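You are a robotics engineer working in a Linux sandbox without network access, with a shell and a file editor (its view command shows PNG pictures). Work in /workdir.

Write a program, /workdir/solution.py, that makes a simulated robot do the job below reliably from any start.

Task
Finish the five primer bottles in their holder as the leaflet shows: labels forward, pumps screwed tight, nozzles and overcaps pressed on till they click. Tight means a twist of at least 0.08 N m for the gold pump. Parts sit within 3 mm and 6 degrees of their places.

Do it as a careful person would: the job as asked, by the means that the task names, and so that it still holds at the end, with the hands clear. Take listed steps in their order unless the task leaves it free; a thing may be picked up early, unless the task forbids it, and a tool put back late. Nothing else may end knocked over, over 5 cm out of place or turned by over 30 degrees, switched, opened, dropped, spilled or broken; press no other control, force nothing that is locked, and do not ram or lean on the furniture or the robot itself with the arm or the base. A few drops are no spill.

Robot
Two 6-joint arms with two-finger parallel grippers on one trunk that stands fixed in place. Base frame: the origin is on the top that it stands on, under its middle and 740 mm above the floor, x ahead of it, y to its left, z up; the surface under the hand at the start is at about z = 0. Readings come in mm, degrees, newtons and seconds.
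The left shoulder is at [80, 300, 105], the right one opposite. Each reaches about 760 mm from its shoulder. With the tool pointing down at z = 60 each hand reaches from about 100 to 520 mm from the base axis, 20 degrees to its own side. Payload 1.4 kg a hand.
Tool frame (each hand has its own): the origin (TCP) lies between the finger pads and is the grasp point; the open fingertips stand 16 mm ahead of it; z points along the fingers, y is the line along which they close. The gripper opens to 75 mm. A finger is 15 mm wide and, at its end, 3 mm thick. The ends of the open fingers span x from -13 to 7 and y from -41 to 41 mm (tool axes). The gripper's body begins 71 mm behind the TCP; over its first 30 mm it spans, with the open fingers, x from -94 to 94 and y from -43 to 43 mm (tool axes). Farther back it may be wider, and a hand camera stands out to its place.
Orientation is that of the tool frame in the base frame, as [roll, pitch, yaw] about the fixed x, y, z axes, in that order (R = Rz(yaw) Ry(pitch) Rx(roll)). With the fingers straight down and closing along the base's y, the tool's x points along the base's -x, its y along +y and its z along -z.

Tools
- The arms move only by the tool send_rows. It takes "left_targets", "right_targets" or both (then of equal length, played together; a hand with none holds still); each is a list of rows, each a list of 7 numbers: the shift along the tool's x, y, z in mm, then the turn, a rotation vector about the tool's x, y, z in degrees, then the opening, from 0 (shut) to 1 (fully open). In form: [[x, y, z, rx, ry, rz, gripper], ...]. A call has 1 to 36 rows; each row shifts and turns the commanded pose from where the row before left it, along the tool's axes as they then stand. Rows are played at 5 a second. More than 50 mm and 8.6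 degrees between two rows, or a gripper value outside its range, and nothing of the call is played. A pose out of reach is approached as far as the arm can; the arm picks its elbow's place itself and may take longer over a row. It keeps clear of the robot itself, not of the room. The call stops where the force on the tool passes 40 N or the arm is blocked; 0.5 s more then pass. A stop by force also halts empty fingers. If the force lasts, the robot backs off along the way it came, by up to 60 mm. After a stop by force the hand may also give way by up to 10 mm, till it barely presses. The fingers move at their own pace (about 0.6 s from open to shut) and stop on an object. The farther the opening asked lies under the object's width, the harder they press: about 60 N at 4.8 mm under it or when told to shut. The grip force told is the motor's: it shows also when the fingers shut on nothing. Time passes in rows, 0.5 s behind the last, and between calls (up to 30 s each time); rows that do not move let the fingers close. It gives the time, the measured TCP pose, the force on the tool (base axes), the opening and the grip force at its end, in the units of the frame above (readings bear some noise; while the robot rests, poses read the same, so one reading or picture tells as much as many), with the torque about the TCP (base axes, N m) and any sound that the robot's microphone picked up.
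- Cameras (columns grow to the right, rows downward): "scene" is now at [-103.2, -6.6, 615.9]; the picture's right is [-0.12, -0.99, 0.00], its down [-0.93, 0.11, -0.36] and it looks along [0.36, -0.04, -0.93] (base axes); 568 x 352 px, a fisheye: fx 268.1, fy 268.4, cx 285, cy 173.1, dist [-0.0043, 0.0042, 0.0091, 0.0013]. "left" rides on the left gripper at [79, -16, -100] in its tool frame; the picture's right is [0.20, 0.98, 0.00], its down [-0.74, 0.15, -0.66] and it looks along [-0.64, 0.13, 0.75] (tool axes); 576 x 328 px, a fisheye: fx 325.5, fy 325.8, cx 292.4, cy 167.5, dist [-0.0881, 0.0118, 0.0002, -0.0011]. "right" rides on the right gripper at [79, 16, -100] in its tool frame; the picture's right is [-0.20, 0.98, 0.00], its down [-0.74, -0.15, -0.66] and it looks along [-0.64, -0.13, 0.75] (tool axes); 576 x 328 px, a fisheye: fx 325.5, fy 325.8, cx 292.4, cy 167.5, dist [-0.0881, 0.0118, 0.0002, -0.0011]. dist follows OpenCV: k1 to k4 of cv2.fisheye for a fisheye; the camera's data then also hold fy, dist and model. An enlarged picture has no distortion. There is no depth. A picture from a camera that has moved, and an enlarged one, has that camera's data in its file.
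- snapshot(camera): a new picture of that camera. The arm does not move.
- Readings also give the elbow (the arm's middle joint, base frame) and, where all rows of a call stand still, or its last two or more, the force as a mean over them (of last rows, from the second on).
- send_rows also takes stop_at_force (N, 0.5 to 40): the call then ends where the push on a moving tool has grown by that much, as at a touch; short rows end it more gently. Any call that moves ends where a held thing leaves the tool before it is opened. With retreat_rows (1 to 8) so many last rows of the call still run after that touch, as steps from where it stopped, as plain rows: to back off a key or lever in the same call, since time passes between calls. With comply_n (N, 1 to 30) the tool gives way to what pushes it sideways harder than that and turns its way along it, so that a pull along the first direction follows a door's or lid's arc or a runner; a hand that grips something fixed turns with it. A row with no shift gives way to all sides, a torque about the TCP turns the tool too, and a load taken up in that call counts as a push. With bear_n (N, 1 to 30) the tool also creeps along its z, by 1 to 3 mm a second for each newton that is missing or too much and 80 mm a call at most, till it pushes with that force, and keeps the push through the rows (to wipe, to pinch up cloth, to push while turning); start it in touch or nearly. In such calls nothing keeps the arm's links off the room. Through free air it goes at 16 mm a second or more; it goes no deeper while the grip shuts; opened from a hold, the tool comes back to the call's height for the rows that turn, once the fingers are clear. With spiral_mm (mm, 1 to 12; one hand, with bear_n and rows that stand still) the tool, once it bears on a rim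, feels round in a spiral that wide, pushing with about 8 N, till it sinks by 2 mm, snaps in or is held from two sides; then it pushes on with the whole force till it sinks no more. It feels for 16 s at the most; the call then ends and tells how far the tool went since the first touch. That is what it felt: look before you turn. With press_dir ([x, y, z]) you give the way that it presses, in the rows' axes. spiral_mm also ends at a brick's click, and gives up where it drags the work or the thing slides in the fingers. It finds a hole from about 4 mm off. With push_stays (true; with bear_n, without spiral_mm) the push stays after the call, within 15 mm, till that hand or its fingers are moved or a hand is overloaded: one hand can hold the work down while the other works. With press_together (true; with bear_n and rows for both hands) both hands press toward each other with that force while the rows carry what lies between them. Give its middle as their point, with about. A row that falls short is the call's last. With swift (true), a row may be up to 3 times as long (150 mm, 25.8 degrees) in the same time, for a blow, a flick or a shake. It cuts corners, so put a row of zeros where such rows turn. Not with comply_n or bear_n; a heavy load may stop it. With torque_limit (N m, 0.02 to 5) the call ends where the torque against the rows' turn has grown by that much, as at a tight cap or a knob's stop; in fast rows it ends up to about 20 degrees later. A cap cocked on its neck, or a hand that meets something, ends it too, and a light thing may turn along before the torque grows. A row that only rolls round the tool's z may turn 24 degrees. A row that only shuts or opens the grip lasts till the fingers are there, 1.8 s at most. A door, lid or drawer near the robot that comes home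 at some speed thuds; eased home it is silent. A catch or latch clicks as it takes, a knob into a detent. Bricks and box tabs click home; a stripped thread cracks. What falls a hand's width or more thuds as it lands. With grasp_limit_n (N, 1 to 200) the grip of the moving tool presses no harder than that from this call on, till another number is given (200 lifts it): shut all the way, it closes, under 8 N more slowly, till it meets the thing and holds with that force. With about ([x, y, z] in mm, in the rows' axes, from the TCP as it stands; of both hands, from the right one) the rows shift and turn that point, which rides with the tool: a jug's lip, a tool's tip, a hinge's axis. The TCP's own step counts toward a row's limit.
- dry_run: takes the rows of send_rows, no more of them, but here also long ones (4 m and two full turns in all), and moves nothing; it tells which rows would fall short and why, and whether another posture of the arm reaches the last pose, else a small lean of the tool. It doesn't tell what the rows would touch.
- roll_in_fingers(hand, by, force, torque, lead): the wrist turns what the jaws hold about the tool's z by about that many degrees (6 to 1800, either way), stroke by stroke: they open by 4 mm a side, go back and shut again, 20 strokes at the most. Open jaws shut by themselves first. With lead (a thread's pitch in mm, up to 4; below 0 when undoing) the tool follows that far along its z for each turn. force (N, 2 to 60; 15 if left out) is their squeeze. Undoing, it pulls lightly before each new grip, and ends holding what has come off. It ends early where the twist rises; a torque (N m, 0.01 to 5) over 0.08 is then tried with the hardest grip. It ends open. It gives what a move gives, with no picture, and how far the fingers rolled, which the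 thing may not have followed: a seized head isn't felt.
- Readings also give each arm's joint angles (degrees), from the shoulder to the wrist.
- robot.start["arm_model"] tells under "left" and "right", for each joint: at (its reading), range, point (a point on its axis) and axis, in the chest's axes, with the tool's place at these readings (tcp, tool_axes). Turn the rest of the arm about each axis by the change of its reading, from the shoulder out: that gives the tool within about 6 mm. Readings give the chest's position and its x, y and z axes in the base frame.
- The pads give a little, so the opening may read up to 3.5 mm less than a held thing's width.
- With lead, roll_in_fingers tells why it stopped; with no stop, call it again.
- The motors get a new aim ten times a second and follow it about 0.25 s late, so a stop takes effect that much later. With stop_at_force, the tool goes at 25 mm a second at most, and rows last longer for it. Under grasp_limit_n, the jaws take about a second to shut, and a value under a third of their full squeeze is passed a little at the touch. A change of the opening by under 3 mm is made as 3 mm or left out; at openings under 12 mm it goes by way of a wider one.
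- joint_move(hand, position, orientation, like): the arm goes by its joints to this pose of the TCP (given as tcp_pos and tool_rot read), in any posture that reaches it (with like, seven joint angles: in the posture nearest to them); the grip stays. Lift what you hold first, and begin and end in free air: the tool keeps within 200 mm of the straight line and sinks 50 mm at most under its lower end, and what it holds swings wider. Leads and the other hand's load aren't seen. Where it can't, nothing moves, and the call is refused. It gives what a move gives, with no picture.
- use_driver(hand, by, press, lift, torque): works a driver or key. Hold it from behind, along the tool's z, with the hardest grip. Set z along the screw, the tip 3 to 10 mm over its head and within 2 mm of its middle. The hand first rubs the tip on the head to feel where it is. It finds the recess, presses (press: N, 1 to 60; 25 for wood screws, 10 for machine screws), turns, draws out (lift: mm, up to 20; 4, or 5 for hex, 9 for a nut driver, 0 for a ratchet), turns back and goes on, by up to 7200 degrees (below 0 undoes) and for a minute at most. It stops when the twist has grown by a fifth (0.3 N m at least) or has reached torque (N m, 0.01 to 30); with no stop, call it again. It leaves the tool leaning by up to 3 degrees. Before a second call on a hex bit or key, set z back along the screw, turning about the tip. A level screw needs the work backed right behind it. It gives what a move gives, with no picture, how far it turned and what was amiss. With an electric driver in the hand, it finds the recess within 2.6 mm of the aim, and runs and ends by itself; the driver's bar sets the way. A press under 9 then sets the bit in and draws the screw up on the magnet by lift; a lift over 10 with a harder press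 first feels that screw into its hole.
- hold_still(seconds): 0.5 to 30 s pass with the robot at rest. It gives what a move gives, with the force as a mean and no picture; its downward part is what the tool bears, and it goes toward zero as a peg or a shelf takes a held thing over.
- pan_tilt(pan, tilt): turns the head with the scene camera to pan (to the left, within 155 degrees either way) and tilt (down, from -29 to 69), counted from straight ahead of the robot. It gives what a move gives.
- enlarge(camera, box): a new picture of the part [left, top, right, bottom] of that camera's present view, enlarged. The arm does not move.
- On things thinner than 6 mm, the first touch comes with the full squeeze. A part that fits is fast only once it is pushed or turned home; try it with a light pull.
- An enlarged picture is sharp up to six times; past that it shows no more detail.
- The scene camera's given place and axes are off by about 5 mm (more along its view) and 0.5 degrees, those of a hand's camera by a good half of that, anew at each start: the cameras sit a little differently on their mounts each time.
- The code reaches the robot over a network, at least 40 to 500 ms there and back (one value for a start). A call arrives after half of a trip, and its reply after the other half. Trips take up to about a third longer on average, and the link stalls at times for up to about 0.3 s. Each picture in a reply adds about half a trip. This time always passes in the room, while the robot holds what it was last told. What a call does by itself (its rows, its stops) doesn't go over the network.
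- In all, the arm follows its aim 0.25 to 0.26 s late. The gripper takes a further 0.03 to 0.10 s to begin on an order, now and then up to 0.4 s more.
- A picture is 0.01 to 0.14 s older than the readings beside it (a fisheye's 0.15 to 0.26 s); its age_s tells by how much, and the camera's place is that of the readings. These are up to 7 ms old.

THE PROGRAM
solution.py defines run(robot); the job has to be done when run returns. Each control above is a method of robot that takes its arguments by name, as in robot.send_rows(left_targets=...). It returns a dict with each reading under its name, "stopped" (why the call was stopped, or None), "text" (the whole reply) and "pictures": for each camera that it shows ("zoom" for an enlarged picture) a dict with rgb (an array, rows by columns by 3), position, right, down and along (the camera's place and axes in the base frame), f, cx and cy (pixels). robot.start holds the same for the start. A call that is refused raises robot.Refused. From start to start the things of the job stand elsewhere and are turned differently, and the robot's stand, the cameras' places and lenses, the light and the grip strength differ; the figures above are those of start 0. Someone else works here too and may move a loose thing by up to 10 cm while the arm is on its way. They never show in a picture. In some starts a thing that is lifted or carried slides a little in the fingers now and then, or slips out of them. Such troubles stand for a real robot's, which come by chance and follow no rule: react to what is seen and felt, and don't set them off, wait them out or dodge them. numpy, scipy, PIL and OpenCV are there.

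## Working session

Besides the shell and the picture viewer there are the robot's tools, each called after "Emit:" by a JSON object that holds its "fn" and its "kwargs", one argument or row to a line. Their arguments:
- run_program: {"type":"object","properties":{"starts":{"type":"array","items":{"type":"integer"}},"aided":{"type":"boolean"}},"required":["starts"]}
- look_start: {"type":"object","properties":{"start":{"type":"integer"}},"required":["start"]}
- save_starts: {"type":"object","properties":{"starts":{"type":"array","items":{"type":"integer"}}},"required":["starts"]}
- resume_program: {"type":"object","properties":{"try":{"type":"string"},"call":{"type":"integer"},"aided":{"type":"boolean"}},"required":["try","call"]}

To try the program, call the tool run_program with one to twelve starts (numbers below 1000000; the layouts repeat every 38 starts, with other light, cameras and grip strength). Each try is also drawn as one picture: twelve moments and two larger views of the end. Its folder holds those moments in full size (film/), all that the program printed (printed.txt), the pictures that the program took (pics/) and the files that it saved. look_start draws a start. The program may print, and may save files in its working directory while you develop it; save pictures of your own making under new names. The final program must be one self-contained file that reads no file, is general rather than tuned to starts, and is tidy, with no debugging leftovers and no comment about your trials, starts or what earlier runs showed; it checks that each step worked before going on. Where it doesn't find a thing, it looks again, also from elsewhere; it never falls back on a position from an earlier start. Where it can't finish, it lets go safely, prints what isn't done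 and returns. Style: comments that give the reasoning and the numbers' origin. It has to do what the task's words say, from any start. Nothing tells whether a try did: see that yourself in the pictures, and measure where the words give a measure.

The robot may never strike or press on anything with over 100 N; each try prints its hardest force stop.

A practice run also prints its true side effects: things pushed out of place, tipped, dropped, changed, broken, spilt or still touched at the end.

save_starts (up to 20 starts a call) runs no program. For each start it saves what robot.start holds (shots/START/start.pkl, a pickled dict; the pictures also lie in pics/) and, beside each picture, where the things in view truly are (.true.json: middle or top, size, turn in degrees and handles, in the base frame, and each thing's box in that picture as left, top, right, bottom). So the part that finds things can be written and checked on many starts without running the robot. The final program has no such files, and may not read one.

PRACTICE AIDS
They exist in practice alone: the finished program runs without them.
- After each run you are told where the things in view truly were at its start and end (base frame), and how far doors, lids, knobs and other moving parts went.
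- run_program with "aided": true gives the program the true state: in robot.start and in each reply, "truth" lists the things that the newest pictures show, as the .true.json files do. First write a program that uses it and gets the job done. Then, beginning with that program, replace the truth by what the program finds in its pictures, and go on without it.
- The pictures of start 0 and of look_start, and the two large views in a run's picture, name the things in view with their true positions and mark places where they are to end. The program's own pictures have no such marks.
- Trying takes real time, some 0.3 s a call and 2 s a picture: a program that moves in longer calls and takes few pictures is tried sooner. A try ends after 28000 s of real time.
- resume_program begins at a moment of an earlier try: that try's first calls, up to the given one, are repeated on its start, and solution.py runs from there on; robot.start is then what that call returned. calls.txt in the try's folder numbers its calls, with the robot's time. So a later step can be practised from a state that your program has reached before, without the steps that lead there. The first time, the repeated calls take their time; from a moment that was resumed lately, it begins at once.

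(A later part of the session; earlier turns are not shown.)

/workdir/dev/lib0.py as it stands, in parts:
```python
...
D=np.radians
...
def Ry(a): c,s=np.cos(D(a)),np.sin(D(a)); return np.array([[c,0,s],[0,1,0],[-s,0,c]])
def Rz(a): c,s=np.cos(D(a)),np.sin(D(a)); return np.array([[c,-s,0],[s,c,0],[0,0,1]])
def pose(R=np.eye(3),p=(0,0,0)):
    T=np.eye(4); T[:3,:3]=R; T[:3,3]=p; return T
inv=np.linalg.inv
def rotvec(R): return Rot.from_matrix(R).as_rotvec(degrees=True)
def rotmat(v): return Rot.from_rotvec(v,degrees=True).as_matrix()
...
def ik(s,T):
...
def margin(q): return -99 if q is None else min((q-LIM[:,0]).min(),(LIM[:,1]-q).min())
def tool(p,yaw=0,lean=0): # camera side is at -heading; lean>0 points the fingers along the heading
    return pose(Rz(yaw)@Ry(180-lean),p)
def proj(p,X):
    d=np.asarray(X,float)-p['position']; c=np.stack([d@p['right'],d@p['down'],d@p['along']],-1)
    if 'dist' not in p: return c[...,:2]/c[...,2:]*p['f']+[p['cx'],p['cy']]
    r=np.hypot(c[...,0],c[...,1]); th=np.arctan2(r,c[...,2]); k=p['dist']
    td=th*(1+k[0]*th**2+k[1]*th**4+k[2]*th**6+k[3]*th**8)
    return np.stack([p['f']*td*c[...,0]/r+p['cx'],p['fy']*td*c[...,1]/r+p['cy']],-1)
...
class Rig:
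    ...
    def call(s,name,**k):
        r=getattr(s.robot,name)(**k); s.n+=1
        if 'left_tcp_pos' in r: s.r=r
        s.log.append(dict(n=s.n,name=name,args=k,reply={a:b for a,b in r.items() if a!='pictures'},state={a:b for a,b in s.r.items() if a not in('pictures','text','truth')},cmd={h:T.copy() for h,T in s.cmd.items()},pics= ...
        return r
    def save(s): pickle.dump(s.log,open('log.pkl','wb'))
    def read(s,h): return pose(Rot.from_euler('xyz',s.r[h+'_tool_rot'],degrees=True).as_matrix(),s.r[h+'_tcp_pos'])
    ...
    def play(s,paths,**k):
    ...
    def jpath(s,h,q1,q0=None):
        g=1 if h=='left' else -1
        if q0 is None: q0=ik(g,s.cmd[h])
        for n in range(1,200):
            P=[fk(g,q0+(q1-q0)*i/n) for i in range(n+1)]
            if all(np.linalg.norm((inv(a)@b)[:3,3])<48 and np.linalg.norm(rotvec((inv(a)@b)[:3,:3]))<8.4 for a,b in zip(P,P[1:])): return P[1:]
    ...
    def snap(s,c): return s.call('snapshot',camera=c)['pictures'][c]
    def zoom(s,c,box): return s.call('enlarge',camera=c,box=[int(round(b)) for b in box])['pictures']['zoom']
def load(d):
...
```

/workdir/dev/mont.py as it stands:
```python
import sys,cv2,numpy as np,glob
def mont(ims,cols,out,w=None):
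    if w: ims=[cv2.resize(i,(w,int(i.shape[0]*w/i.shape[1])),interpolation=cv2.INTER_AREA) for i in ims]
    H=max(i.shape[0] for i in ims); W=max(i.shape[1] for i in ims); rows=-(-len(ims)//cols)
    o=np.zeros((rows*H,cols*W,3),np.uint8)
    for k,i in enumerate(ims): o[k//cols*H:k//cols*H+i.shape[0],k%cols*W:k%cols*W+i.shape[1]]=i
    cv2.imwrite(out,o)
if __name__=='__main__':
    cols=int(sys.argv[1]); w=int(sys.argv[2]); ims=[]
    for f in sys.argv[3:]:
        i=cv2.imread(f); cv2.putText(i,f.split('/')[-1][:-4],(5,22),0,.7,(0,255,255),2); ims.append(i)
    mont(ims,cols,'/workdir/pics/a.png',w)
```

```bash
cd /workdir/dev; cat > cal0.py <<'E'
from lib0 import *
from scipy.optimize import least_squares
from scipy.ndimage import map_coordinates
np.set_printoptions(precision=1,suppress=True,linewidth=200)
def moved(p,x):
    q=dict(p); R=rotmat(x[3:6]); q['position']=p['position']+x[:3]
    for k in('right','down','along'): q[k]=R@p[k]
    return q
def holder_edges(cam,g,step=5):
    # unit samples; cam in holder frame
    L,W,H,Pk,pitch,dz=g; segs=[]
    w,l=W/2,L/2
    vis={'x-':cam[0]<-w,'x+':cam[0]>w,'y-':cam[1]<-l,'y+':cam[1]>l}
    for k,a,b in(('x-',(-w,-l),(-w,l)),('x+',(w,l),(w,-l)),('y+',(-w,l),(w,l)),('y-',(w,-l),(-w,-l))):
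        z=0 if vis[k] else H
        n=50 if k[0]=='x' else 14
        t=np.linspace(.03,.97,n)
        if k[0]=='y' and vis[k]: t=t[abs(t-.5)>.22]
        segs.append(((*a,z),(*b,z),t,0))
    for kx in('x-','x+'):
        for ky in('y-','y+'):
            if vis[kx]!=vis[ky]:
                c=(w if kx=='x+' else -w,l if ky=='y+' else -l); segs.append(((*c,0),(*c,H),np.linspace(.2,.8,4),0))
    for i in range(5):
        y=(i-2)*pitch; h=Pk/2; c=[(-h,y-h),(-h,y+h),(h,y+h),(h,y-h)]
        for j in range(4): segs.append(((*c[j],H-dz),(*c[(j+1)%4],H-dz),np.linspace(.15,.85,6),1))
    X=[];T=[];K=[]
    for a,b,t,k in segs:
        a=np.array(a,float);b=np.array(b,float); X.append(a+t[:,None]*(b-a)); T.append(np.tile((b-a)/np.linalg.norm(b-a),(len(t),1))); K+= [k]*len(t)
    return np.vstack(X),np.vstack(T),np.array(K)
def feat(p):
    a=np.log(p['rgb'].astype(np.float32)+8); a=cv2.GaussianBlur(a,(0,0),.8)
    return a
def fingermask(P):
    a=np.array([p['rgb'].max(2) for p in P]); m=np.percentile(a,80,axis=0)<95
    return cv2.dilate(m.astype(np.uint8),np.ones((7,7)))>0
def search(F,u,n,R,K):
    s=np.arange(-R-1,R+1.01,.5); t=np.stack([-n[:,1],n[:,0]],1)
    pr=0
    for o in(-1.5,0,1.5):
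        pts=(u[:,None]+o*t[:,None]+s[None,:,None]*n[:,None]).astype(np.float32)
        pr=pr+cv2.remap(F,pts[...,0],pts[...,1],1)/3
    d=pr[:,4:]-pr[:,:-4]; s=s[2:-2]
    g=np.linalg.norm(d,axis=2)
    i=np.clip((g*np.exp(-.5*(s/R)**2)).argmax(1),1,len(s)-2); k=np.arange(len(u))
    a,b,c=g[k,i-1],g[k,i],g[k,i+1]
    return s[i]+.5*np.clip((a-c)/(2*np.minimum(a-2*b+c,-1e-9)),-1,1),b
def samples(p,Hp,g):
    R=Rz(Hp[2]); o=np.array([Hp[0],Hp[1],0]); X,T,K=holder_edges(R.T@(p['position']-o),g)
    X=X@R.T+o; u=proj(p,X); t=proj(p,X+T@R.T)-u; t/=np.linalg.norm(t,axis=1,keepdims=True)
    return X,u,np.stack([-t[:,1],t[:,0]],1),K
def ok(u,M):
    h,w=M.shape; v=(u[:,0]>4)&(u[:,0]<w-5)&(u[:,1]>4)&(u[:,1]<h-5); v[v]=~M[u[v,1].astype(int),u[v,0].astype(int)]; return v
def fit(p,Hp,g,M,x=None):
    F=feat(p)
    if x is None:
        gx=cv2.Sobel(F.mean(2),5,1,0)/8; gy=cv2.Sobel(F.mean(2),5,0,1)/8; mag=np.hypot(gx,gy)+1e-6; sat=np.minimum(mag/.04,1)/mag**2*~M
        A=cv2.GaussianBlur(np.dstack([(gx*gx-gy*gy)*sat,2*gx*gy*sat]).astype(np.float32),(0,0),2.0)
        best=(-9,)
        for roll in(-6,-3,0,3,6):
          for fw in(-15,0,15):
            x0=np.r_[p['along']*fw,p['along']*roll]; X,u,n,K=samples(moved(p,x0),Hp,g); v=ok(u,M); u=u[v]; n=n[v]
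            sh=np.stack(np.meshgrid(np.arange(-44,45,2.),np.arange(-44,45,2.)),-1).reshape(-1,1,2)
            pts=(u+sh).astype(np.float32); a=cv2.remap(A,pts[...,0],pts[...,1],1)
            sc=(a[...,0]*(n[:,0]**2-n[:,1]**2)+a[...,1]*2*n[:,0]*n[:,1]).sum(1); k=sc.argmax()
            if sc[k]>best[0]: best=(sc[k],x0,X[v],u+sh[k])
        _,x0,X,u=best
        x=least_squares(lambda x:np.r_[(proj(moved(p,x),X)-u).ravel()/3,(x[:3]-x0[:3])/2],x0).x
    for R in(7,5,4,3,3,2):
        X,u,n,K=samples(moved(p,x),Hp,g); v=ok(u,M); X,u,n,K=X[v],u[v],n[v],K[v]
        s,b=search(F,u,n,R,K); v=b>.08; e=u+s[:,None]*n
        res=lambda x:((proj(moved(p,x),X[v])-e[v])*n[v]).sum(1)
        r=least_squares(lambda x:np.r_[res(x),x[:3]/200,x[3:]/100],x,loss='cauchy',f_scale=R/5); x=r.x
    rr=res(x); cov=np.linalg.inv(r.jac.T@r.jac)
    return x,(abs(rr)<.8).sum()/len(u),len(u),np.sqrt(np.diag(cov)),(v,e,n,rr)
if __name__=='__main__':
    import sys
    from mont import mont
    out={}
    g=np.array([300,62,24,36,60,1.])
    for st in range(4):
        P=load('../runs/006_start%d'%st)
        cen={0:(299,-5),1:(305,20),2:(305,-60),3:(305,80)}
        c=[float(a) for a in open('../runs/006_start%d/printed.txt'%st).readline().strip('[]\n').split()]
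        p=P[1]; F=feat(p); Hp=np.array([c[0],c[1],0.])
        for R in(20,14,8,5,3,2):
            X,u,n,K=samples(p,Hp,g); v=ok(u,np.zeros(F.shape[:2],bool)); s,b=search(F,u,n,R,K); e=u+s[:,None]*n
            r=least_squares(lambda h:((samples(p,h,g)[1]-e)*n).sum(1)[v],Hp,loss='cauchy',f_scale=R/5); Hp=r.x
        print('holder',Hp,np.median(abs(r.fun)))
        for cam in('left','right'):
            Q=[p for p in P if p['cam']==cam and not p['zoom']]; M=fingermask(Q); res=[];ims=[]
            for p in Q:
                x,fr,n,sd,dat=fit(p,Hp,g,M); res.append(dict(p={k:v for k,v in p.items() if k!='rgb'},x=x,fr=fr,n=n,sd=sd,dat=dat))
                im=p['rgb'][:,:,::-1].copy()
                for a in samples(moved(p,x),Hp,g)[1]: cv2.circle(im,tuple(np.int32(a+.5)),1,(0,0,255),-1)
                ims.append(im)
            print(st,cam,np.array([r['fr']*100 for r in res]).astype(int))
            out[st,cam]=(Hp,res)
            if st==0 and cam=='left': mont(ims[:6],3,'../pics/a.png')
    pickle.dump(out,open('cal0.pkl','wb'))
E
time python3 cal0.py
```

```text
holder [299.9  -5.3  -0.2] 1.0555950399415521
0 left [70 73 59 71 72 72 60 70 71 72 64 76 65 76 68 68 73 82 76 72 66 66]
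0 right [75 67 57 76 79 73 65 80 76 69 70 65 71 73 68 73 66 75 75 74 71 73]
holder [303.   38.5   0.4] 1.0255438396049308
1 left [72 63 80 66 68 70 70 60 79 66 78 72 75 66 79 62 76 79 77 73 74 62]
1 right [73 72 74 78 71 70 75 76 73 63 76 74 69 75 63 73 72 74 70 71 68 78]
holder [293.5 -56.7  -0.2] 1.1433249869309199
2 left [69 66 61 77 75 69 56 68 67 75 73 78 66 80 67 74 81 67 65 72 75 71]
2 right [67 76 69 75 67 65 72 68 63 66 74 62 70 71 64 63 62 68 70 70 67 64]Traceback (most recent call last):
  File "/workdir/dev/cal0.py", line 88, in <module>
    r=least_squares(lambda h:((samples(p,h,g)[1]-e)*n).sum(1)[v],Hp,loss='cauchy',f_scale=R/5); Hp=r.x
    return func(*args, **kwargs)
    result = trf(vector_fun.fun, vector_fun.jac, x0, f0, J0, lb, ub, ftol, xtol,
                 gtol, max_nfev, x_scale, loss_function, tr_solver,
                 tr_options.copy(), verbose, callback=callback_wrapped)
    return trf_no_bounds(
        fun, jac, x0, f0, J0, ftol, xtol, gtol, max_nfev, x_scale,
        loss_function, tr_solver, tr_options, verbose, callback=callback)
    f_new = fun(x_new)
    self._update_fun()
    ~~~~~~~~~~~~~~~~^^
    self.f = self.fun_wrapped(xp_copy(self.x))
             ~~~~~~~~~~~~~~~~^^^^^^^^^^^^^^^^^
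    return np.atleast_1d(self.fun(x))
                         ~~~~~~~~^^^
    return self.f(x, *self.args, **self.kwargs)
           ~~~~~~^^^^^^^^^^^^^^^^^^^^^^^^^^^^^^
  File "/workdir/dev/cal0.py", line 88, in <lambda>
    r=least_squares(lambda h:((samples(p,h,g)[1]-e)*n).sum(1)[v],Hp,loss='cauchy',f_scale=R/5); Hp=r.x
                               ~~~~~~~~~~~~~~~~~^~
ValueError: operands could not be broadcast together with shapes (250,2) (256,2) 

real	0m32.513s
user	0m33.291s
sys	0m1.666s
```

```bash
cd /workdir/dev; python3 - <<'E'
s=open('cal0.py').read()
s=s.replace("r=least_squares(lambda h:((samples(p,h,g)[1]-e)*n).sum(1)[v],Hp,","Xl=(X-[Hp[0],Hp[1],0])@Rz(Hp[2]); r=least_squares(lambda h:((proj(p,Xl@Rz(h[2]).T+[h[0],h[1],0])-e)*n).sum(1)[v],Hp,")
s=s.replace("g=np.array([300,62,24,36,60,1.])","g=np.array(eval(sys.argv[1]),float)")
s=s.replace("return x,(abs(rr)<.8).sum()/len(u),len(u),np.sqrt(np.diag(cov)),(v,e,n,rr)","return x,(abs(rr)<.8).sum()/len(u),len(u),np.sqrt(np.diag(cov)),(idx[v],e[v],n[v],rr,campos)")
s=s.replace("X,u,n,K=samples(moved(p,x),Hp,g); v=ok(u,M); X,u,n,K=X[v],u[v],n[v],K[v]","X,u,n,K=samples(moved(p,x),Hp,g); v=ok(u,M); idx=np.nonzero(v)[0]; campos=Rz(Hp[2]).T@(p['position']+x[:3]-[Hp[0],Hp[1],0]); X,u,n,K=X[v],u[v],n[v],K[v]")
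open('cal0.py','w').write(s)
E
cat > cal1.py <<'E'
from cal0 import *
import sys
out=pickle.load(open('cal0.pkl','rb')); g=np.array(eval(sys.argv[1]),float)
# Schur-complement estimate of the holder's dimensions
for it in range(1):
    A=np.zeros((6,6)); b=np.zeros(6)
    for (st,cam),(Hp,res) in out.items():
        for r in res:
            idx,e,n,rr,cp=r['dat']; p=r['p']
            def f(z):
                X=holder_edges(cp,g+z[6:])[0]
                return ((proj(moved(p,r['x']+z[:6]),X[idx]@Rz(Hp[2]).T+[Hp[0],Hp[1],0])-e)*n).sum(1)
            try: f0=f(np.zeros(12)); J=np.array([(f(np.eye(12)[k]*1e-3)-f0)/1e-3 for k in range(12)]).T
            except Exception: continue
            w=1/(1+(f0/.7)**2); Hh=J.T@(J*w[:,None]); gg=J.T@(w*f0); Ci=np.linalg.inv(Hh[:6,:6])
            A+=Hh[6:,6:]-Hh[6:,:6]@Ci@Hh[:6,6:]; b+=gg[6:]-Hh[6:,:6]@Ci@gg[:6]
    A[4,4]+=1e9; print(np.round(g-np.linalg.solve(A,b),2).tolist())
E
g="[300,62,24,36,60,1.]"; for i in 1 2 3; do python3 cal0.py "$g" > o.txt; g=$(python3 cal1.py "$g"); echo $g; done; cat o.txt
```

```text
[302.49, 62.96, 25.03, 35.0, 60.0, 1.22]
[303.1, 63.24, 25.35, 34.77, 60.0, 1.32]
[303.22, 63.3, 25.38, 34.72, 60.0, 1.34]
holder [299.   -5.1  -0.1] 0.3357797439382305
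0 left [ 73  95  82  98 100  99  90  71  96  96  88  93  92 100  98  94  97  99  83  92  96  99]
0 right [ 95  96  97  92  99  97  87 100  96 100  89  95  89  95  98  97  84  90  87 100  97  85]
holder [302.4  38.4   0.1] 0.11885494716058279
1 left [ 95  89  79  92  95  98 100  90  83  90  97  95  97  95 100  98  96  95  99  95  83  94]
1 right [ 90  96  90  98  97  85  98  92  87  93  93  96  96  99  82  91  86  99  89  81  99 100]
holder [293.6 -56.7  -0.2] 0.31324447734457883
2 left [85 92 88 94 97 98 90 85 93 96 96 93 91 97 89 95 96 89 90 96 97 97]
2 right [97 97 89 97 89 97 95 87 98 80 90 92 93 96 93 96 87 87 89 95 78 96]
holder [306.2  91.8   0.3] 0.4313024067044826
3 left [ 98  89  87  96 100  99  92  96 100  97  99  96  94  96  99  80  89  97 100  94  97  96]
3 right [ 84  97  96  91  86  91  92  99  93  98  78  87  78  98  87  73 100  99  95  91  94  96]
```

```bash
cd /workdir/dev; cat > cal2.py <<'E'
from cal0 import *
out=pickle.load(open('cal0.pkl','rb'))
def campose(p): return pose(np.array([p['right'],p['down'],p['along']]).T,p['position'])
def read(st,h): return pose(Rot.from_euler('xyz',st[h+'_tool_rot'],degrees=True).as_matrix(),st[h+'_tcp_pos'])
data={}
for (st,h),(Hp,res) in out.items():
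    s=1 if h=='left' else -1; rows=[]
    for r in res:
        p=r['p']; q=np.delete(np.array(p['state'][h+'_joint angles']),2); T=read(p['state'],h); C=campose(p); Mt=inv(T)@C
        Ct=campose(moved(p,r['x'])); Tt=Ct@inv(Mt); q=ik(s,T)
        rows.append(dict(q=q,T=T,Tt=Tt,Mt=Mt,Ct=Ct,sd=r['sd'],fr=r['fr']))
    data[st,h]=rows
if __name__=='__main__':
    for key in[(0,'left'),(2,'right')]:
        s=1 if key[1]=='left' else -1; print(key)
        for r in data[key]:
            d=inv(r['T'])@r['Tt']; print(np.round(r['q']).astype(int),'dp',r['Tt'][:3,3]-r['T'][:3,3],'rot(tool)',rotvec(d[:3,:3]),'dq',ik(s,r['Tt'])-r['q'],'sd %.1f %.1f'%(r['sd'][:3].max()*.4,r['sd'][3:].max()*.4))
E
python3 cal2.py
```

```text
(0, 'left')
[ 27  10  85  81  55 -89] dp [-20.6  14.3  18.2] rot(tool) [-5.5  5.8  3.7] dq [  2.7 -11.1   7.5  -4.3   6.3   2.7] sd 2.0 0.4
[ 43  23  74  73  81 -66] dp [ 1.3  4.6 -0.8] rot(tool) [ 1.5  0.3 -1. ] dq [-0.8  1.2 -1.7  2.1 -0.4 -0. ] sd 0.8 0.2
[ 43   7  96  61  75 -52] dp [ 0.5  5.4 -0.7] rot(tool) [ 1.  1. -1.] dq [-0.7  0.8 -1.   1.8 -0.  -0.1] sd 1.7 0.6
[54  6 87 81 92 98] dp [-3.4 -1.3  0.7] rot(tool) [-2.4 -0.3 -0.6] dq [ 0.7  2.  -2.7  3.1  0.   1.4] sd 1.1 0.3
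[ 45  -4 110  63  79  15] dp [-4.8  4.2 -0.6] rot(tool) [-0.8  1.1 -0.5] dq [ 0.3 -0.3  0.3  1.2  0.5  0.6] sd 0.8 0.2
[63 13 80 74 87 -9] dp [ 1.1  6.9 -0.4] rot(tool) [ 0.3  1.6 -0.7] dq [-0.8  0.3 -0.3  1.7 -0.2 -0.2] sd 1.0 0.3
[ 47   1 101  63  82 -69] dp [ 1.9  4.  -0.2] rot(tool) [ 1.8  0.3 -0.8] dq [-1.   1.4 -1.8  2.3 -0.6 -0.4] sd 1.8 0.6
[ 18  16  84  78  61 -72] dp [-19.7  13.7  24.5] rot(tool) [-7.8  1.8  3.6] dq [  0.9 -12.    8.4  -4.5   4.3   0.9] sd 1.2 0.3
[ 51  21  78  73  87 -73] dp [ 1.9  3.5 -0.3] rot(tool) [ 1.6  0.  -0.8] dq [-0.8  1.4 -2.   2.2 -0.5 -0.1] sd 0.9 0.2
[42  4 89 81 84  3] dp [-3.2  3.4  1.5] rot(tool) [-0.1  1.6 -0.5] dq [-0.1  0.5 -0.8  1.9  0.   0.2] sd 1.2 0.3
[ 46   6  86  81  76 -62] dp [3.5 5.1 0.6] rot(tool) [ 1.5  0.5 -1.5] dq [-1.4  1.6 -2.   2.4 -0.4 -0.3] sd 2.6 0.6
[ 39 -10  91  74  83 -42] dp [-4.2  3.7 -3.3] rot(tool) [ 0.6  0.8 -0.4] dq [-0.1 -0.4  0.9  0.6  0.   0.2] sd 1.9 0.4
[ 40   3  86  78  72 -67] dp [ 2.6  5.4 -0.3] rot(tool) [ 1.6  0.4 -1.4] dq [-1.3  1.6 -1.9  2.4 -0.5 -0.5] sd 2.5 0.6
[ 40   3  94  80  80 -10] dp [-2.2  3.4  2. ] rot(tool) [ 0.2  1.6 -0.6] dq [-0.2  0.7 -1.   2.   0.   0. ] sd 1.2 0.3
[ 71  19  71  80 118  61] dp [-5.3  4.4 -2.9] rot(tool) [-1.5  0.5  0.4] dq [0.7 0.3 0.1 1.7 0.4 1.2] sd 0.6 0.2
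[ 83 -20 126  47 135  58] dp [-5.8  4.9 -9.2] rot(tool) [-1.2 -0.6  1.3] dq [2.2 0.5 1.6 1.  2.1 2.3] sd 0.7 0.1
[59  2 93 74 98 71] dp [-6.9  2.  -0.3] rot(tool) [-1.7  0.3 -0. ] dq [ 1.1  0.5 -0.7  2.1  0.5  1.4] sd 0.7 0.2
[ 46 -17  98  77  98  -3] dp [-5.   4.2 -1.8] rot(tool) [ 0.2  1.3 -0.1] dq [ 0.  -0.3  0.4  1.2 -0.1  0.3] sd 1.1 0.3
[ 34  14  79  78  75 -68] dp [-9.5  3.9 11.4] rot(tool) [-2.3  2.8  0.6] dq [ 2.2 -3.   1.2  0.3  3.9  1.8] sd 2.0 0.4
[ 40  11  93  61  74 105] dp [-0.5 -1.4  0.1] rot(tool) [-3.  -0.5 -1.7] dq [ 0.1  2.6 -3.9  4.4 -0.3  0.9] sd 4.3 1.0
[ 68   8  93  76 103 -74] dp [4.2 2.2 1.1] rot(tool) [ 1.5  0.1 -0.3] dq [-1.   1.3 -1.8  1.8 -0.4 -0.4] sd 2.1 0.5
[ 62  -3  94  71 102  18] dp [-5.   5.8 -2.5] rot(tool) [-0.8  1.1  0.2] dq [ 0.6 -0.4  0.8  1.1  0.5  0.6] sd 0.9 0.2
(2, 'right')
[ 52   8  93  81 104 -11] dp [ 1.2 -6.2 -1.2] rot(tool) [-1.8  1.2 -4.4] dq [-1.1  0.3  0.2  0.9 -1.4 -5.2] sd 1.3 0.3
[59 16 83 76 94 15] dp [ -0.5 -11.1  -2. ] rot(tool) [ 0.2  1.7 -4.3] dq [-0.4 -0.5  1.2  0.9 -0.2 -4.6] sd 0.7 0.2
[ 36   7  93  73  66 -66] dp [-5.1 -3.4 -1.8] rot(tool) [-2.   0.1 -3.3] dq [-0.1 -0.1  0.5  1.7 -0.7 -4.3] sd 1.4 0.4
[ 54 -13 106  81  83 -39] dp [-2.5 -4.8 -0.9] rot(tool) [-2.   0.5 -3.9] dq [-0.5 -0.   0.2  1.6 -1.3 -4.7] sd 1.8 0.4
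[ 38 -45 128  65  91  17] dp [-6.8 -9.4 -6.5] rot(tool) [ 0.1 -0.2 -5.1] dq [ 0.6 -3.   2.   0.8  0.4 -4.6] sd 1.3 0.2
[ 64   4 101  73  93 -69] dp [-5.8 -4.6 -4.2] rot(tool) [-2.   0.3 -4.1] dq [ 0.6 -0.3  1.2  1.  -0.4 -3.4] sd 1.4 0.4
[ 40   7  92  68  84 -25] dp [-2.8 -5.9 -3.1] rot(tool) [-1.3  0.8 -4.3] dq [-0.4 -0.5  1.2  0.7 -0.8 -4.7] sd 1.6 0.4
[ 19 -28 116  70  56 -56] dp [-7.3 -3.7 -2.4] rot(tool) [-1.  -0.3 -4.1] dq [-0.6 -1.7  1.3  1.6 -0.9 -5.3] sd 1.4 0.4
[ 61   6  94  78 110 104] dp [ -7.8 -14.4  -4.9] rot(tool) [ 0.7 -1.8 -4.6] dq [ 0.8 -1.8  3.1  0.2  1.7 -3.3] sd 1.1 0.3
[  4 -18 117  73  63 -64] dp [-6.1 -2.9 -0.9] rot(tool) [-1.  -0.7 -3.8] dq [-1.3 -1.2  1.   1.5 -1.2 -5.5] sd 0.9 0.3
[ 41  -4  94  76  73 111] dp [ -5.3 -12.5  -6.1] rot(tool) [ 1.3 -0.9 -3.6] dq [-1.3 -0.8  1.5  1.3  0.2 -5.3] sd 1.9 0.3
[ 30  -2 111  75  69  50] dp [-4.  -9.9 -1.6] rot(tool) [ 0.5  0.4 -3.6] dq [-1.1 -0.7  1.   0.7  0.1 -4.9] sd 1.0 0.3
[38  8 86 78 79 66] dp [ -1.5 -13.5  -3.3] rot(tool) [ 1.2  1.3 -3.6] dq [-1.9  0.1  0.6  1.4 -0.8 -5.9] sd 1.5 0.3
[ 50  -8 106  71 104  99] dp [ -7.6 -13.8  -3.4] rot(tool) [ 1.1 -0.7 -4.6] dq [-0.4 -1.6  1.7  1.   0.5 -4.7] sd 1.1 0.3
[ 32 -27 124  61  87  -3] dp [-5.6 -7.9 -3.3] rot(tool) [-0.2  0.3 -4.6] dq [-0.3 -2.   1.7  0.6 -0.3 -4.8] sd 1.0 0.2
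[ 36 -34 121  70  89  33] dp [ -6.6 -11.3  -5.6] rot(tool) [ 0.  -0.5 -4.8] dq [-0.6 -2.9  2.3  0.3  0.  -5.3] sd 0.9 0.2
[ 33  -8 110  63  76 -61] dp [-5.1 -4.  -2.3] rot(tool) [-2.2  0.4 -3.7] dq [-0.3  0.   0.2  2.  -0.7 -4.5] sd 1.6 0.5
[ 44  17  83  83  78 -66] dp [-3.6 -3.3 -2.7] rot(tool) [-1.3 -0.2 -3.6] dq [-0.1 -0.6  1.5  0.4 -0.7 -4. ] sd 2.2 0.7
[ 39 -21 118  66  77 -63] dp [-6.6 -3.6 -2.5] rot(tool) [-1.6  0.2 -4.2] dq [ 0.4 -1.   1.   1.4 -0.4 -4.2] sd 1.2 0.3
[ 49 -25 110  77  97 -20] dp [-6.2 -6.1 -1.6] rot(tool) [-0.8  0.9 -4.6] dq [ 1.  -1.1  0.9  1.5 -0.1 -3.6] sd 1.4 0.3
[ -1 -23 116  73  52 -86] dp [-9.2 -1.3 -0.8] rot(tool) [-0.5 -1.  -4. ] dq [-1.4 -1.9  1.5  2.1 -1.3 -6.1] sd 1.1 0.3
[ 55  -9 109  60  85  -1] dp [-2.8 -9.4 -3.9] rot(tool) [-0.1  1.  -4.5] dq [ 0.1 -1.2  1.7  0.5 -0.  -4.5] sd 0.6 0.2
```

```bash
cd /workdir/dev; cat > cal3.py <<'E'
from cal2 import *
import sys
g=np.array([303.22,63.3,25.38,34.72,60,1.34])
def axes(s,q):
    # joint axes, points and the mass points of upper arm, forearm, wrist, hand
    A=Rz(-s*q[0]); b=np.array([60,300*s,0.]); p=q[1]+q[2]+q[3]
    P2=b+A@[20,0,105]; P3=P2+A@Ry(q[1])[:,2]*264; P4=P3+A@Ry(q[1]+q[2]-FO)[:,2]*FA; W=P4+A@Ry(p)[:,2]*74; T=fk(s,q)
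    ax=[np.array([0,0,-s]),A[:,1],A[:,1],A[:,1],-s*A@Ry(p)[:,0],-s*T[:3,2]]
    pts=[b,P2,P3,P4,W,W]; M=[((P2+P3)/2,1.4,1),((P3+P4)/2,1.0,2),((P4+W)/2,.45,3),(W,.35,4),((T@[-35,0,-95,1])[:3],.7,5)]
    return np.array([sum(np.cross(m-pts[j],[0,0,-9.81e-3*w])@ax[j] for m,w,k in M if k>=j) for j in range(6)])
def run(st,terms,verbose=False):
    Hp=out[st,'left'][0]; obs=[]
    for hi,h in enumerate(('left','right')):
        s=1 if h=='left' else -1; prev=np.array([-10,-45,95,40,90,0.])
        for r,d in zip(out[st,h][1],data[st,h]):
            idx,e,n,rr,cp=r['dat']; X=holder_edges(cp,g)[0][idx]; k=abs(rr)<.8
            dirn=np.sign(d['q']-prev); prev=d['q']
            if np.linalg.norm(d['Tt'][:3,3]-d['T'][:3,3])>22 or r['fr']<.8: continue
            obs.append((hi,s,d,r['p'],X[k][::2],e[k][::2],n[k][::2],axes(s,d['q']),dirn))
    def camp(z,o):
        hi,s,d,p,X,e,n,tq,dirn=o; w=z[3+hi*36:39+hi*36]
        q=d['q']+w[:6]+w[12:18]*tq+w[18:24]*dirn+w[24:30]*np.tanh(tq/.15)+w[30:36]*(d['q']-[45,0,95,70,90,0])/100
        return fk(s,q)@d['Mt']@pose(rotmat(w[9:12]),w[6:9])
    def res1(z,o):
        C=camp(z,o); p=dict(o[3]); p.update(position=C[:3,3],right=C[:3,0],down=C[:3,1],along=C[:3,2])
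        return ((proj(p,o[4]@Rz(Hp[2]+z[2]).T+[Hp[0]+z[0],Hp[1]+z[1],0])-o[5])*o[6]).sum(1)
    sd=np.r_[[3]*6,[3]*3,[.4]*3,[1.]*6,[1.]*6,[1.]*6,[1.]*6]; on=np.r_[[1]*12,[ 'g' in terms]*6,['b' in terms]*6,['s' in terms]*6,['k' in terms]*6]>0
    sd=np.r_[8,8,1,sd,sd]; on=np.r_[[True]*3,on,on]
    def full(x): z=np.zeros(75); z[on]=x; return z
    r=least_squares(lambda x:np.r_[np.concatenate([res1(full(x),o) for o in obs])/3,x/sd[on]],np.zeros(on.sum()),loss='soft_l1',f_scale=.5,max_nfev=12); z=full(r.x)
    rms=np.array([np.sqrt(np.mean(res1(z,o)**2)) for o in obs])
    print(st,terms,'rms px median %.2f 90%% %.2f'%(np.median(rms),np.percentile(rms,90)),'holder',z[:3])
    if verbose:
        for hi in(0,1):
            w=z[3+hi*36:39+hi*36]; print('   off',w[:6],'mount',w[6:12],*[(k,np.round(w[12+6*i:18+6*i],2)) for i,k in enumerate('gbsk') if k in terms])
for st in range(4):
    for t in sys.argv[1:]: run(st,t,t==sys.argv[-1])
E
time python3 cal3.py - g b gs gbsk gb
```

```text
0 - rms px median 0.65 90% 1.01 holder [-6.9  2.4 -0.6]
0 g rms px median 0.68 90% 1.12 holder [-4.2  0.9 -0.7]
0 b rms px median 0.43 90% 0.70 holder [-6.5  3.4 -0.4]
0 gs rms px median 0.66 90% 1.17 holder [-3.   0.8 -0.8]
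0 gbsk rms px median 0.33 90% 0.50 holder [-6.3  1.7 -0.6]
0 gb rms px median 0.37 90% 0.71 holder [-7.3  2.7 -0.4]
   off [ 0.5  0.2  1.   1.3 -0.3 -0. ] mount [ 0.8  0.1 -6.2 -0.2  0.6 -0.4] ('g', array([-0. ,  0. , -0.1,  0.3,  0.9,  0. ])) ('b', array([-0.1, -0. , -0. , -0. , -0. , -0.1]))
   off [-0.7  0.2 -0.2  3.3  0.1  0.4] mount [ 1.4  0.7  0.  -0.5  0.3  0.1] ('g', array([-0. ,  0. , -0. ,  0.5,  1.9, -0. ])) ('b', array([-0.2, -0.1, -0. , -0. , -0. ,  0. ]))
1 - rms px median 0.62 90% 1.05 holder [ 4.   5.  -1.8]
1 g rms px median 0.59 90% 1.03 holder [ 1.4  4.  -1.8]
1 b rms px median 0.49 90% 0.88 holder [ 4.3  5.9 -1.7]
1 gs rms px median 0.57 90% 1.01 holder [ 1.7  4.4 -1.7]
1 gbsk rms px median 0.51 90% 0.81 holder [ 1.4  2.1 -2. ]
1 gb rms px median 0.52 90% 0.95 holder [ 1.9  1.8 -2.1]
   off [ 1.6 -0.2 -0.4 -2.9 -0.6  3.3] mount [-1.7  1.2  0.6 -0.2 -0.3  0.1] ('g', array([-0. ,  0. ,  0.1,  0.1,  1.6,  0. ])) ('b', array([-0.1,  0. , -0.1, -0.1, -0. , -0.3]))
   off [-2.8 -1.3  0.6  0.7 -2.   0.3] mount [ 0.  -1.8 -2.2  0.3  0.1 -0. ] ('g', array([-0. ,  0.1,  0.2, -0.2,  1.7,  0.1])) ('b', array([-0.1, -0. , -0.1, -0. , -0. , -0.2]))
2 - rms px median 0.72 90% 1.29 holder [ 4.6  0.5 -1.3]
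2 g rms px median 0.69 90% 1.14 holder [ 6.  -1.  -1.5]
2 b rms px median 0.57 90% 0.92 holder [ 5.1  2.  -1. ]
2 gs rms px median 0.66 90% 1.13 holder [ 5.8 -0.7 -1.5]
2 gbsk rms px median 0.46 90% 0.73 holder [ 6.  -0.5 -1.3]
2 gb rms px median 0.52 90% 0.88 holder [ 5.7  1.  -1.1]
   off [ 2.2  1.8 -3.3 -0.7  2.4 -2.2] mount [-0.2  0.9  3.8 -0.1 -0.   0. ] ('g', array([ 0. , -0. ,  0.4, -0.4,  0.1, -0.1])) ('b', array([-0.1,  0. ,  0. , -0. , -0.1, -0.1]))
   off [-1.3  0.6 -1.1  1.9 -0.6 -4.6] mount [-0.9  1.2  2.8 -0.4  0.5  0.6] ('g', array([-0. ,  0.1,  0.1,  0.6,  1. ,  0. ])) ('b', array([-0.2, -0.1, -0. , -0.1, -0.1, -0.1]))
3 - rms px median 0.59 90% 0.89 holder [ 3.9 11.3  0.3]
3 g rms px median 0.54 90% 0.86 holder [ 3.  11.3  0.2]
3 b rms px median 0.49 90% 0.78 holder [ 2.9  8.1 -0. ]
3 gs rms px median 0.54 90% 0.84 holder [ 3.3 11.2  0.2]
3 gbsk rms px median 0.41 90% 0.62 holder [ 2.6  8.9 -0.1]
3 gb rms px median 0.44 90% 0.69 holder [ 3.  10.2  0.1]
   off [-0.8  0.4 -1.1 -1.4 -1.2 -2.9] mount [-2.9  3.6  2.   0.   0.1  0.1] ('g', array([-0. ,  0.1,  0.1,  0.2,  0.3,  0. ])) ('b', array([-0.1, -0. , -0. ,  0. , -0. , -0.1]))
   off [ 0.6  0.  -1.6 -2.2  1.   2.6] mount [ 5.7 -0.7 -0.5 -0.3 -0.2  0.4] ('g', array([-0. ,  0.1,  0.3, -0.5,  0.6,  0.1])) ('b', array([-0.1, -0. ,  0. , -0. , -0. ,  0. ]))
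real	0m58.273s
user	1m22.631s
sys	0m0.239s
```

```bash
cd /workdir
cat > solution.py <<'E'
import sys; sys.path.insert(0,'/workdir/dev')
from lib0 import *
def run(robot):
    g=Rig(robot)
    park=np.array([-10,-45,95,40,90,0.])
    g.play({h:g.jpath(h,park) for h in('left','right')})
    g.call('pan_tilt',pan=5,tilt=48)
    p=g.snap('scene'); c=np.array([270,-30,230.])
    v=c-p['position']; v/=np.linalg.norm(v); a=np.cross(v,[0,0,1]); a/=np.linalg.norm(a); b=np.cross(v,a)
    for kind in('y','x'):
        best=(-99,)
        for sg in(1,-1):
            for t in range(0,360,10):
                z=a*np.cos(D(t))+b*np.sin(D(t))
                R=np.array([np.cross(sg*v,z),sg*v,z]).T if kind=='y' else np.array([sg*v,np.cross(z,sg*v),z]).T
                q=ik(1,pose(R,c))
                if margin(q)>best[0] and z[2]<.1: best=(margin(q),q)
        print(kind,best)
        g.play({'left':g.jpath('left',best[1])})
        for op in((1,) if kind=='y' else (1,.35,0)):
            g.grip['left']=op; g.play({'left':[g.cmd['left']]*4})
            T=g.read('left')
            for off,w in(((0,0,-35),48),((0,0,-110),100)):
                if w>50 and op==0: continue
                u=proj(p,(T@[*off,1])[:3]); g.zoom('scene',[u[0]-w,u[1]-w,u[0]+w,u[1]+w])
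    g.grip['left']=1
    g.play({'left':g.jpath('left',ik(1,tool([300,150,140],-30,15)))})
    for op in(1,.5,.2,0):
        g.grip['left']=op; g.play({'left':[g.cmd['left']]*4}); g.zoom('left',[170,60,400,290]); print(g.r['left_gripper_width'])
    g.save()
E
```

```text
(no output)
```

Emit:
{"fn": "run_program", "kwargs": {
  "starts": [0]
}}

```text
start 0: the program ran to its end; ended at 38 s after 25 calls; force stops 0; side effects: none; picture: runs/007_start0/film.png
truly, at the start (base frame, mm): green primer bottle middle [292.0, 362.0, 38.0], turned 12.0 degrees; yellow primer bottle middle [423.0, 209.0, 38.0], turned 169.0 degrees; orange primer bottle middle [285.0, 285.0, 38.0], turned 2.0 degrees; pink primer bottle middle [209.0, 177.0, 38.0], turned -145.0 degrees; purple primer bottle middle [417.0, -66.0, 38.0], turned 22.0 degrees; gold pump middle [429.0, -19.0, 13.0], turned 13.0 degrees; white nozzle middle [213.0, 310.0, 7.0], turned -11.0 degrees; round overcap middle [145.0, -9.0, 15.0], turned -153.0 degrees; gold pump middle [483.0, -159.0, 12.0], turned 132.0 degrees; round overcap middle [172.0, -327.0, 15.0], turned -60.0 degrees; gold pump middle [150.0, -191.0, 12.0], turned 175.0 degrees; round overcap middle [317.0, -298.0, 15.0], turned -124.0 degrees; gold pump middle [529.0, -294.0, 12.0], turned -41.0 degrees; round overcap middle [238.0, -41.0, 15.0], turned -56.0 degrees; gold pump middle [240.0, -294.0, 12.0], turned -46.0 degrees; white nozzle middle [359.0, 227.0, 7.0], turned -113.0 degrees
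truly, at the end (base frame, mm): green primer bottle middle [292.0, 362.0, 38.0], turned 12.0 degrees; yellow primer bottle middle [423.0, 209.0, 38.0], turned 169.0 degrees; orange primer bottle middle [285.0, 285.0, 38.0], turned 2.0 degrees; pink primer bottle middle [209.0, 177.0, 38.0], turned -145.0 degrees; purple primer bottle middle [417.0, -66.0, 38.0], turned 22.0 degrees; gold pump middle [429.0, -19.0, 13.0], turned 13.0 degrees; white nozzle middle [213.0, 310.0, 7.0], turned -11.0 degrees; round overcap middle [145.0, -9.0, 15.0], turned -153.0 degrees; gold pump middle [483.0, -159.0, 12.0], turned 132.0 degrees; round overcap middle [172.0, -327.0, 15.0], turned -60.0 degrees; gold pump middle [150.0, -191.0, 12.0], turned 175.0 degrees; white nozzle middle [104.0, -122.0, 7.0], turned -68.0 degrees; round overcap middle [317.0, -298.0, 15.0], turned -124.0 degrees; gold pump middle [529.0, -294.0, 12.0], turned -41.0 degrees; white nozzle middle [155.0, 161.0, 7.0], turned 89.0 degrees; round overcap middle [238.0, -41.0, 15.0], turned -56.0 degrees
y (np.float64(24.76409477949349), array([ 32.81238653,  -2.29724564, 131.96694029, -39.66969465,
        26.76409478,  49.50348506]))
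x (np.float64(31.017800973212843), array([ 39.06609273, -15.57323112, 141.66702891, -36.09379779,
        33.01780097, -40.49651494]))
74.8
37.9
14.8
0.0
```

```bash
cd /workdir/dev; cat > t4.py <<'E'
from lib0 import *
from mont import mont
P=load('../runs/007_start0'); Z=[p for p in P if p['zoom']]
def read(st,h): return pose(Rot.from_euler('xyz',st[h+'_tool_rot'],degrees=True).as_matrix(),st[h+'_tcp_pos'])
def rect(p,ax,lo,hi,zlo,zhi,sc,off=0,gs=10):
    T=read(p['state'],'left'); a,z=np.meshgrid(np.arange(lo,hi,1/sc),np.arange(zlo,zhi,1/sc)); X=np.zeros(a.shape+(3,)); X[...,ax]=a; X[...,2]=z; X[...,1-ax]=off
    u=proj(p,X@T[:3,:3].T+T[:3,3]).astype(np.float32); im=cv2.remap(p['rgb'][:,:,::-1],u[...,0],u[...,1],1); im=(255*(im/255.)**.55).astype(np.uint8)
    for v in range(lo,hi,gs):
        for w in range(zlo,zhi,gs): cv2.circle(im,(int((v-lo)*sc),int((w-zlo)*sc)),3 if v==0 and w==0 else 1,(0,0,255),-1)
    return im
ims=[rect(Z[0],0,-80,40,-90,30,4,off=0),rect(Z[2],1,-60,60,-90,30,4),rect(Z[6],1,-60,60,-90,30,4),rect(Z[1],0,-120,120,-210,30,2,gs=30),rect(Z[3],1,-120,120,-210,30,2,gs=30),rect(Z[5],1,-120,120,-210,30,2,gs=30)]
mont(ims,3,'../pics/a.png')
mont([(255*(p['rgb'][:,:,::-1]/255.)**.7).astype(np.uint8) for p in Z[7:]],4,'../pics/b.png',w=400)
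E
python3 t4.py
```

```text
(no output)
```

View /workdir/pics/a.png

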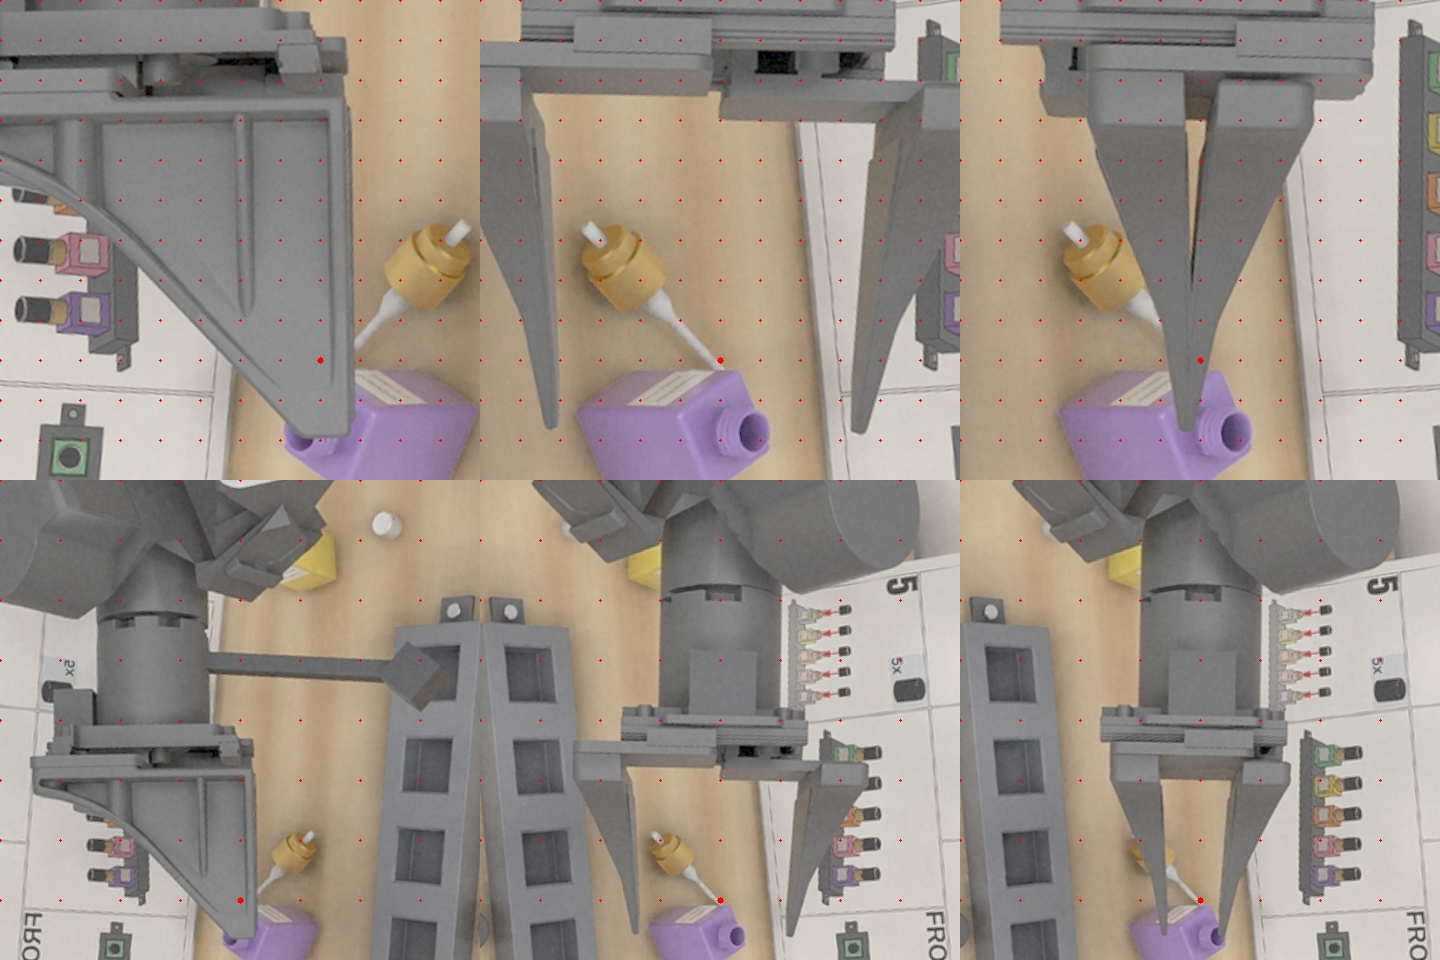

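View /workdir/pics/b.png

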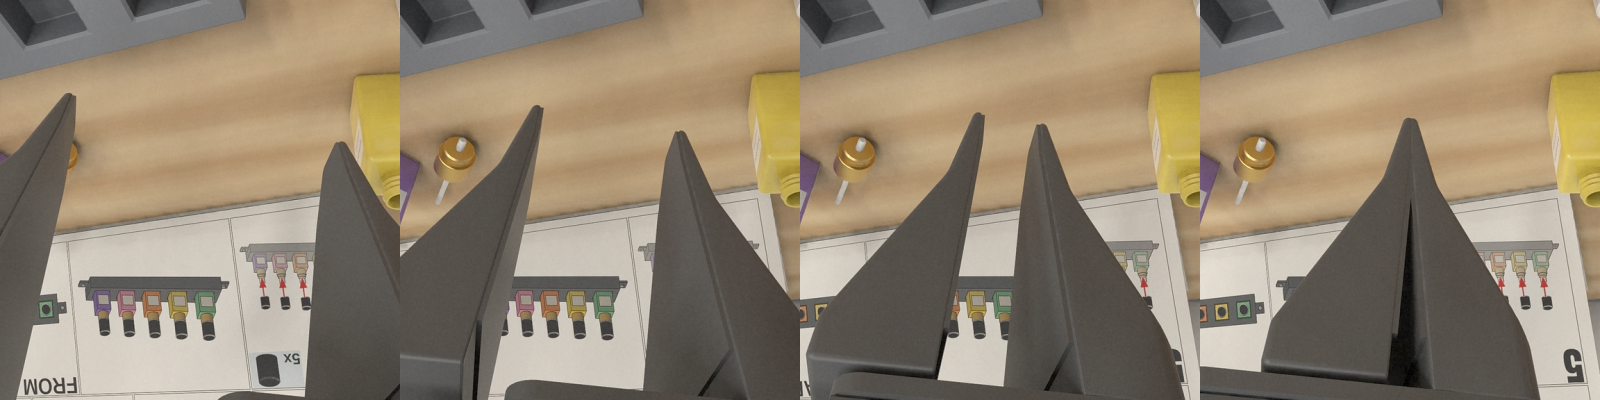

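```bash
cd /workdir
cat > solution.py <<'E'
import sys; sys.path.insert(0,'/workdir/dev')
from lib0 import *
def run(robot):
    g=Rig(robot)
    park=np.array([-10,-45,95,40,90,0.])
    def tiles(pan,tilt,pts,w=85):
        g.call('pan_tilt',pan=pan,tilt=tilt)
        p=g.snap('scene')
        for x,y in pts:
            u=proj(p,[x,y,0]); g.zoom('scene',[u[0]-w,u[1]-w,u[0]+w,u[1]+w])
    g.play({h:g.jpath(h,park) for h in('left','right')})
    tiles(38,56,[(400,370),(130,340)])
    tiles(0,56,[(450,0),(170,0)])
    tiles(-38,56,[(400,-370),(130,-340)])
    g.save()
E
python3 -c "import matplotlib" ; python3 -c "import sklearn"; python3 -c "import cv2,scipy,numpy;print(cv2.__version__,scipy.__version__,numpy.__version__)"
```

```text
4.12.0 1.16.1 2.3.5Traceback (most recent call last):
  File "<string>", line 1, in <module>
    import matplotlib
ModuleNotFoundError: No module named 'matplotlib'
Traceback (most recent call last):
  File "<string>", line 1, in <module>
    import sklearn
ModuleNotFoundError: No module named 'sklearn'
```

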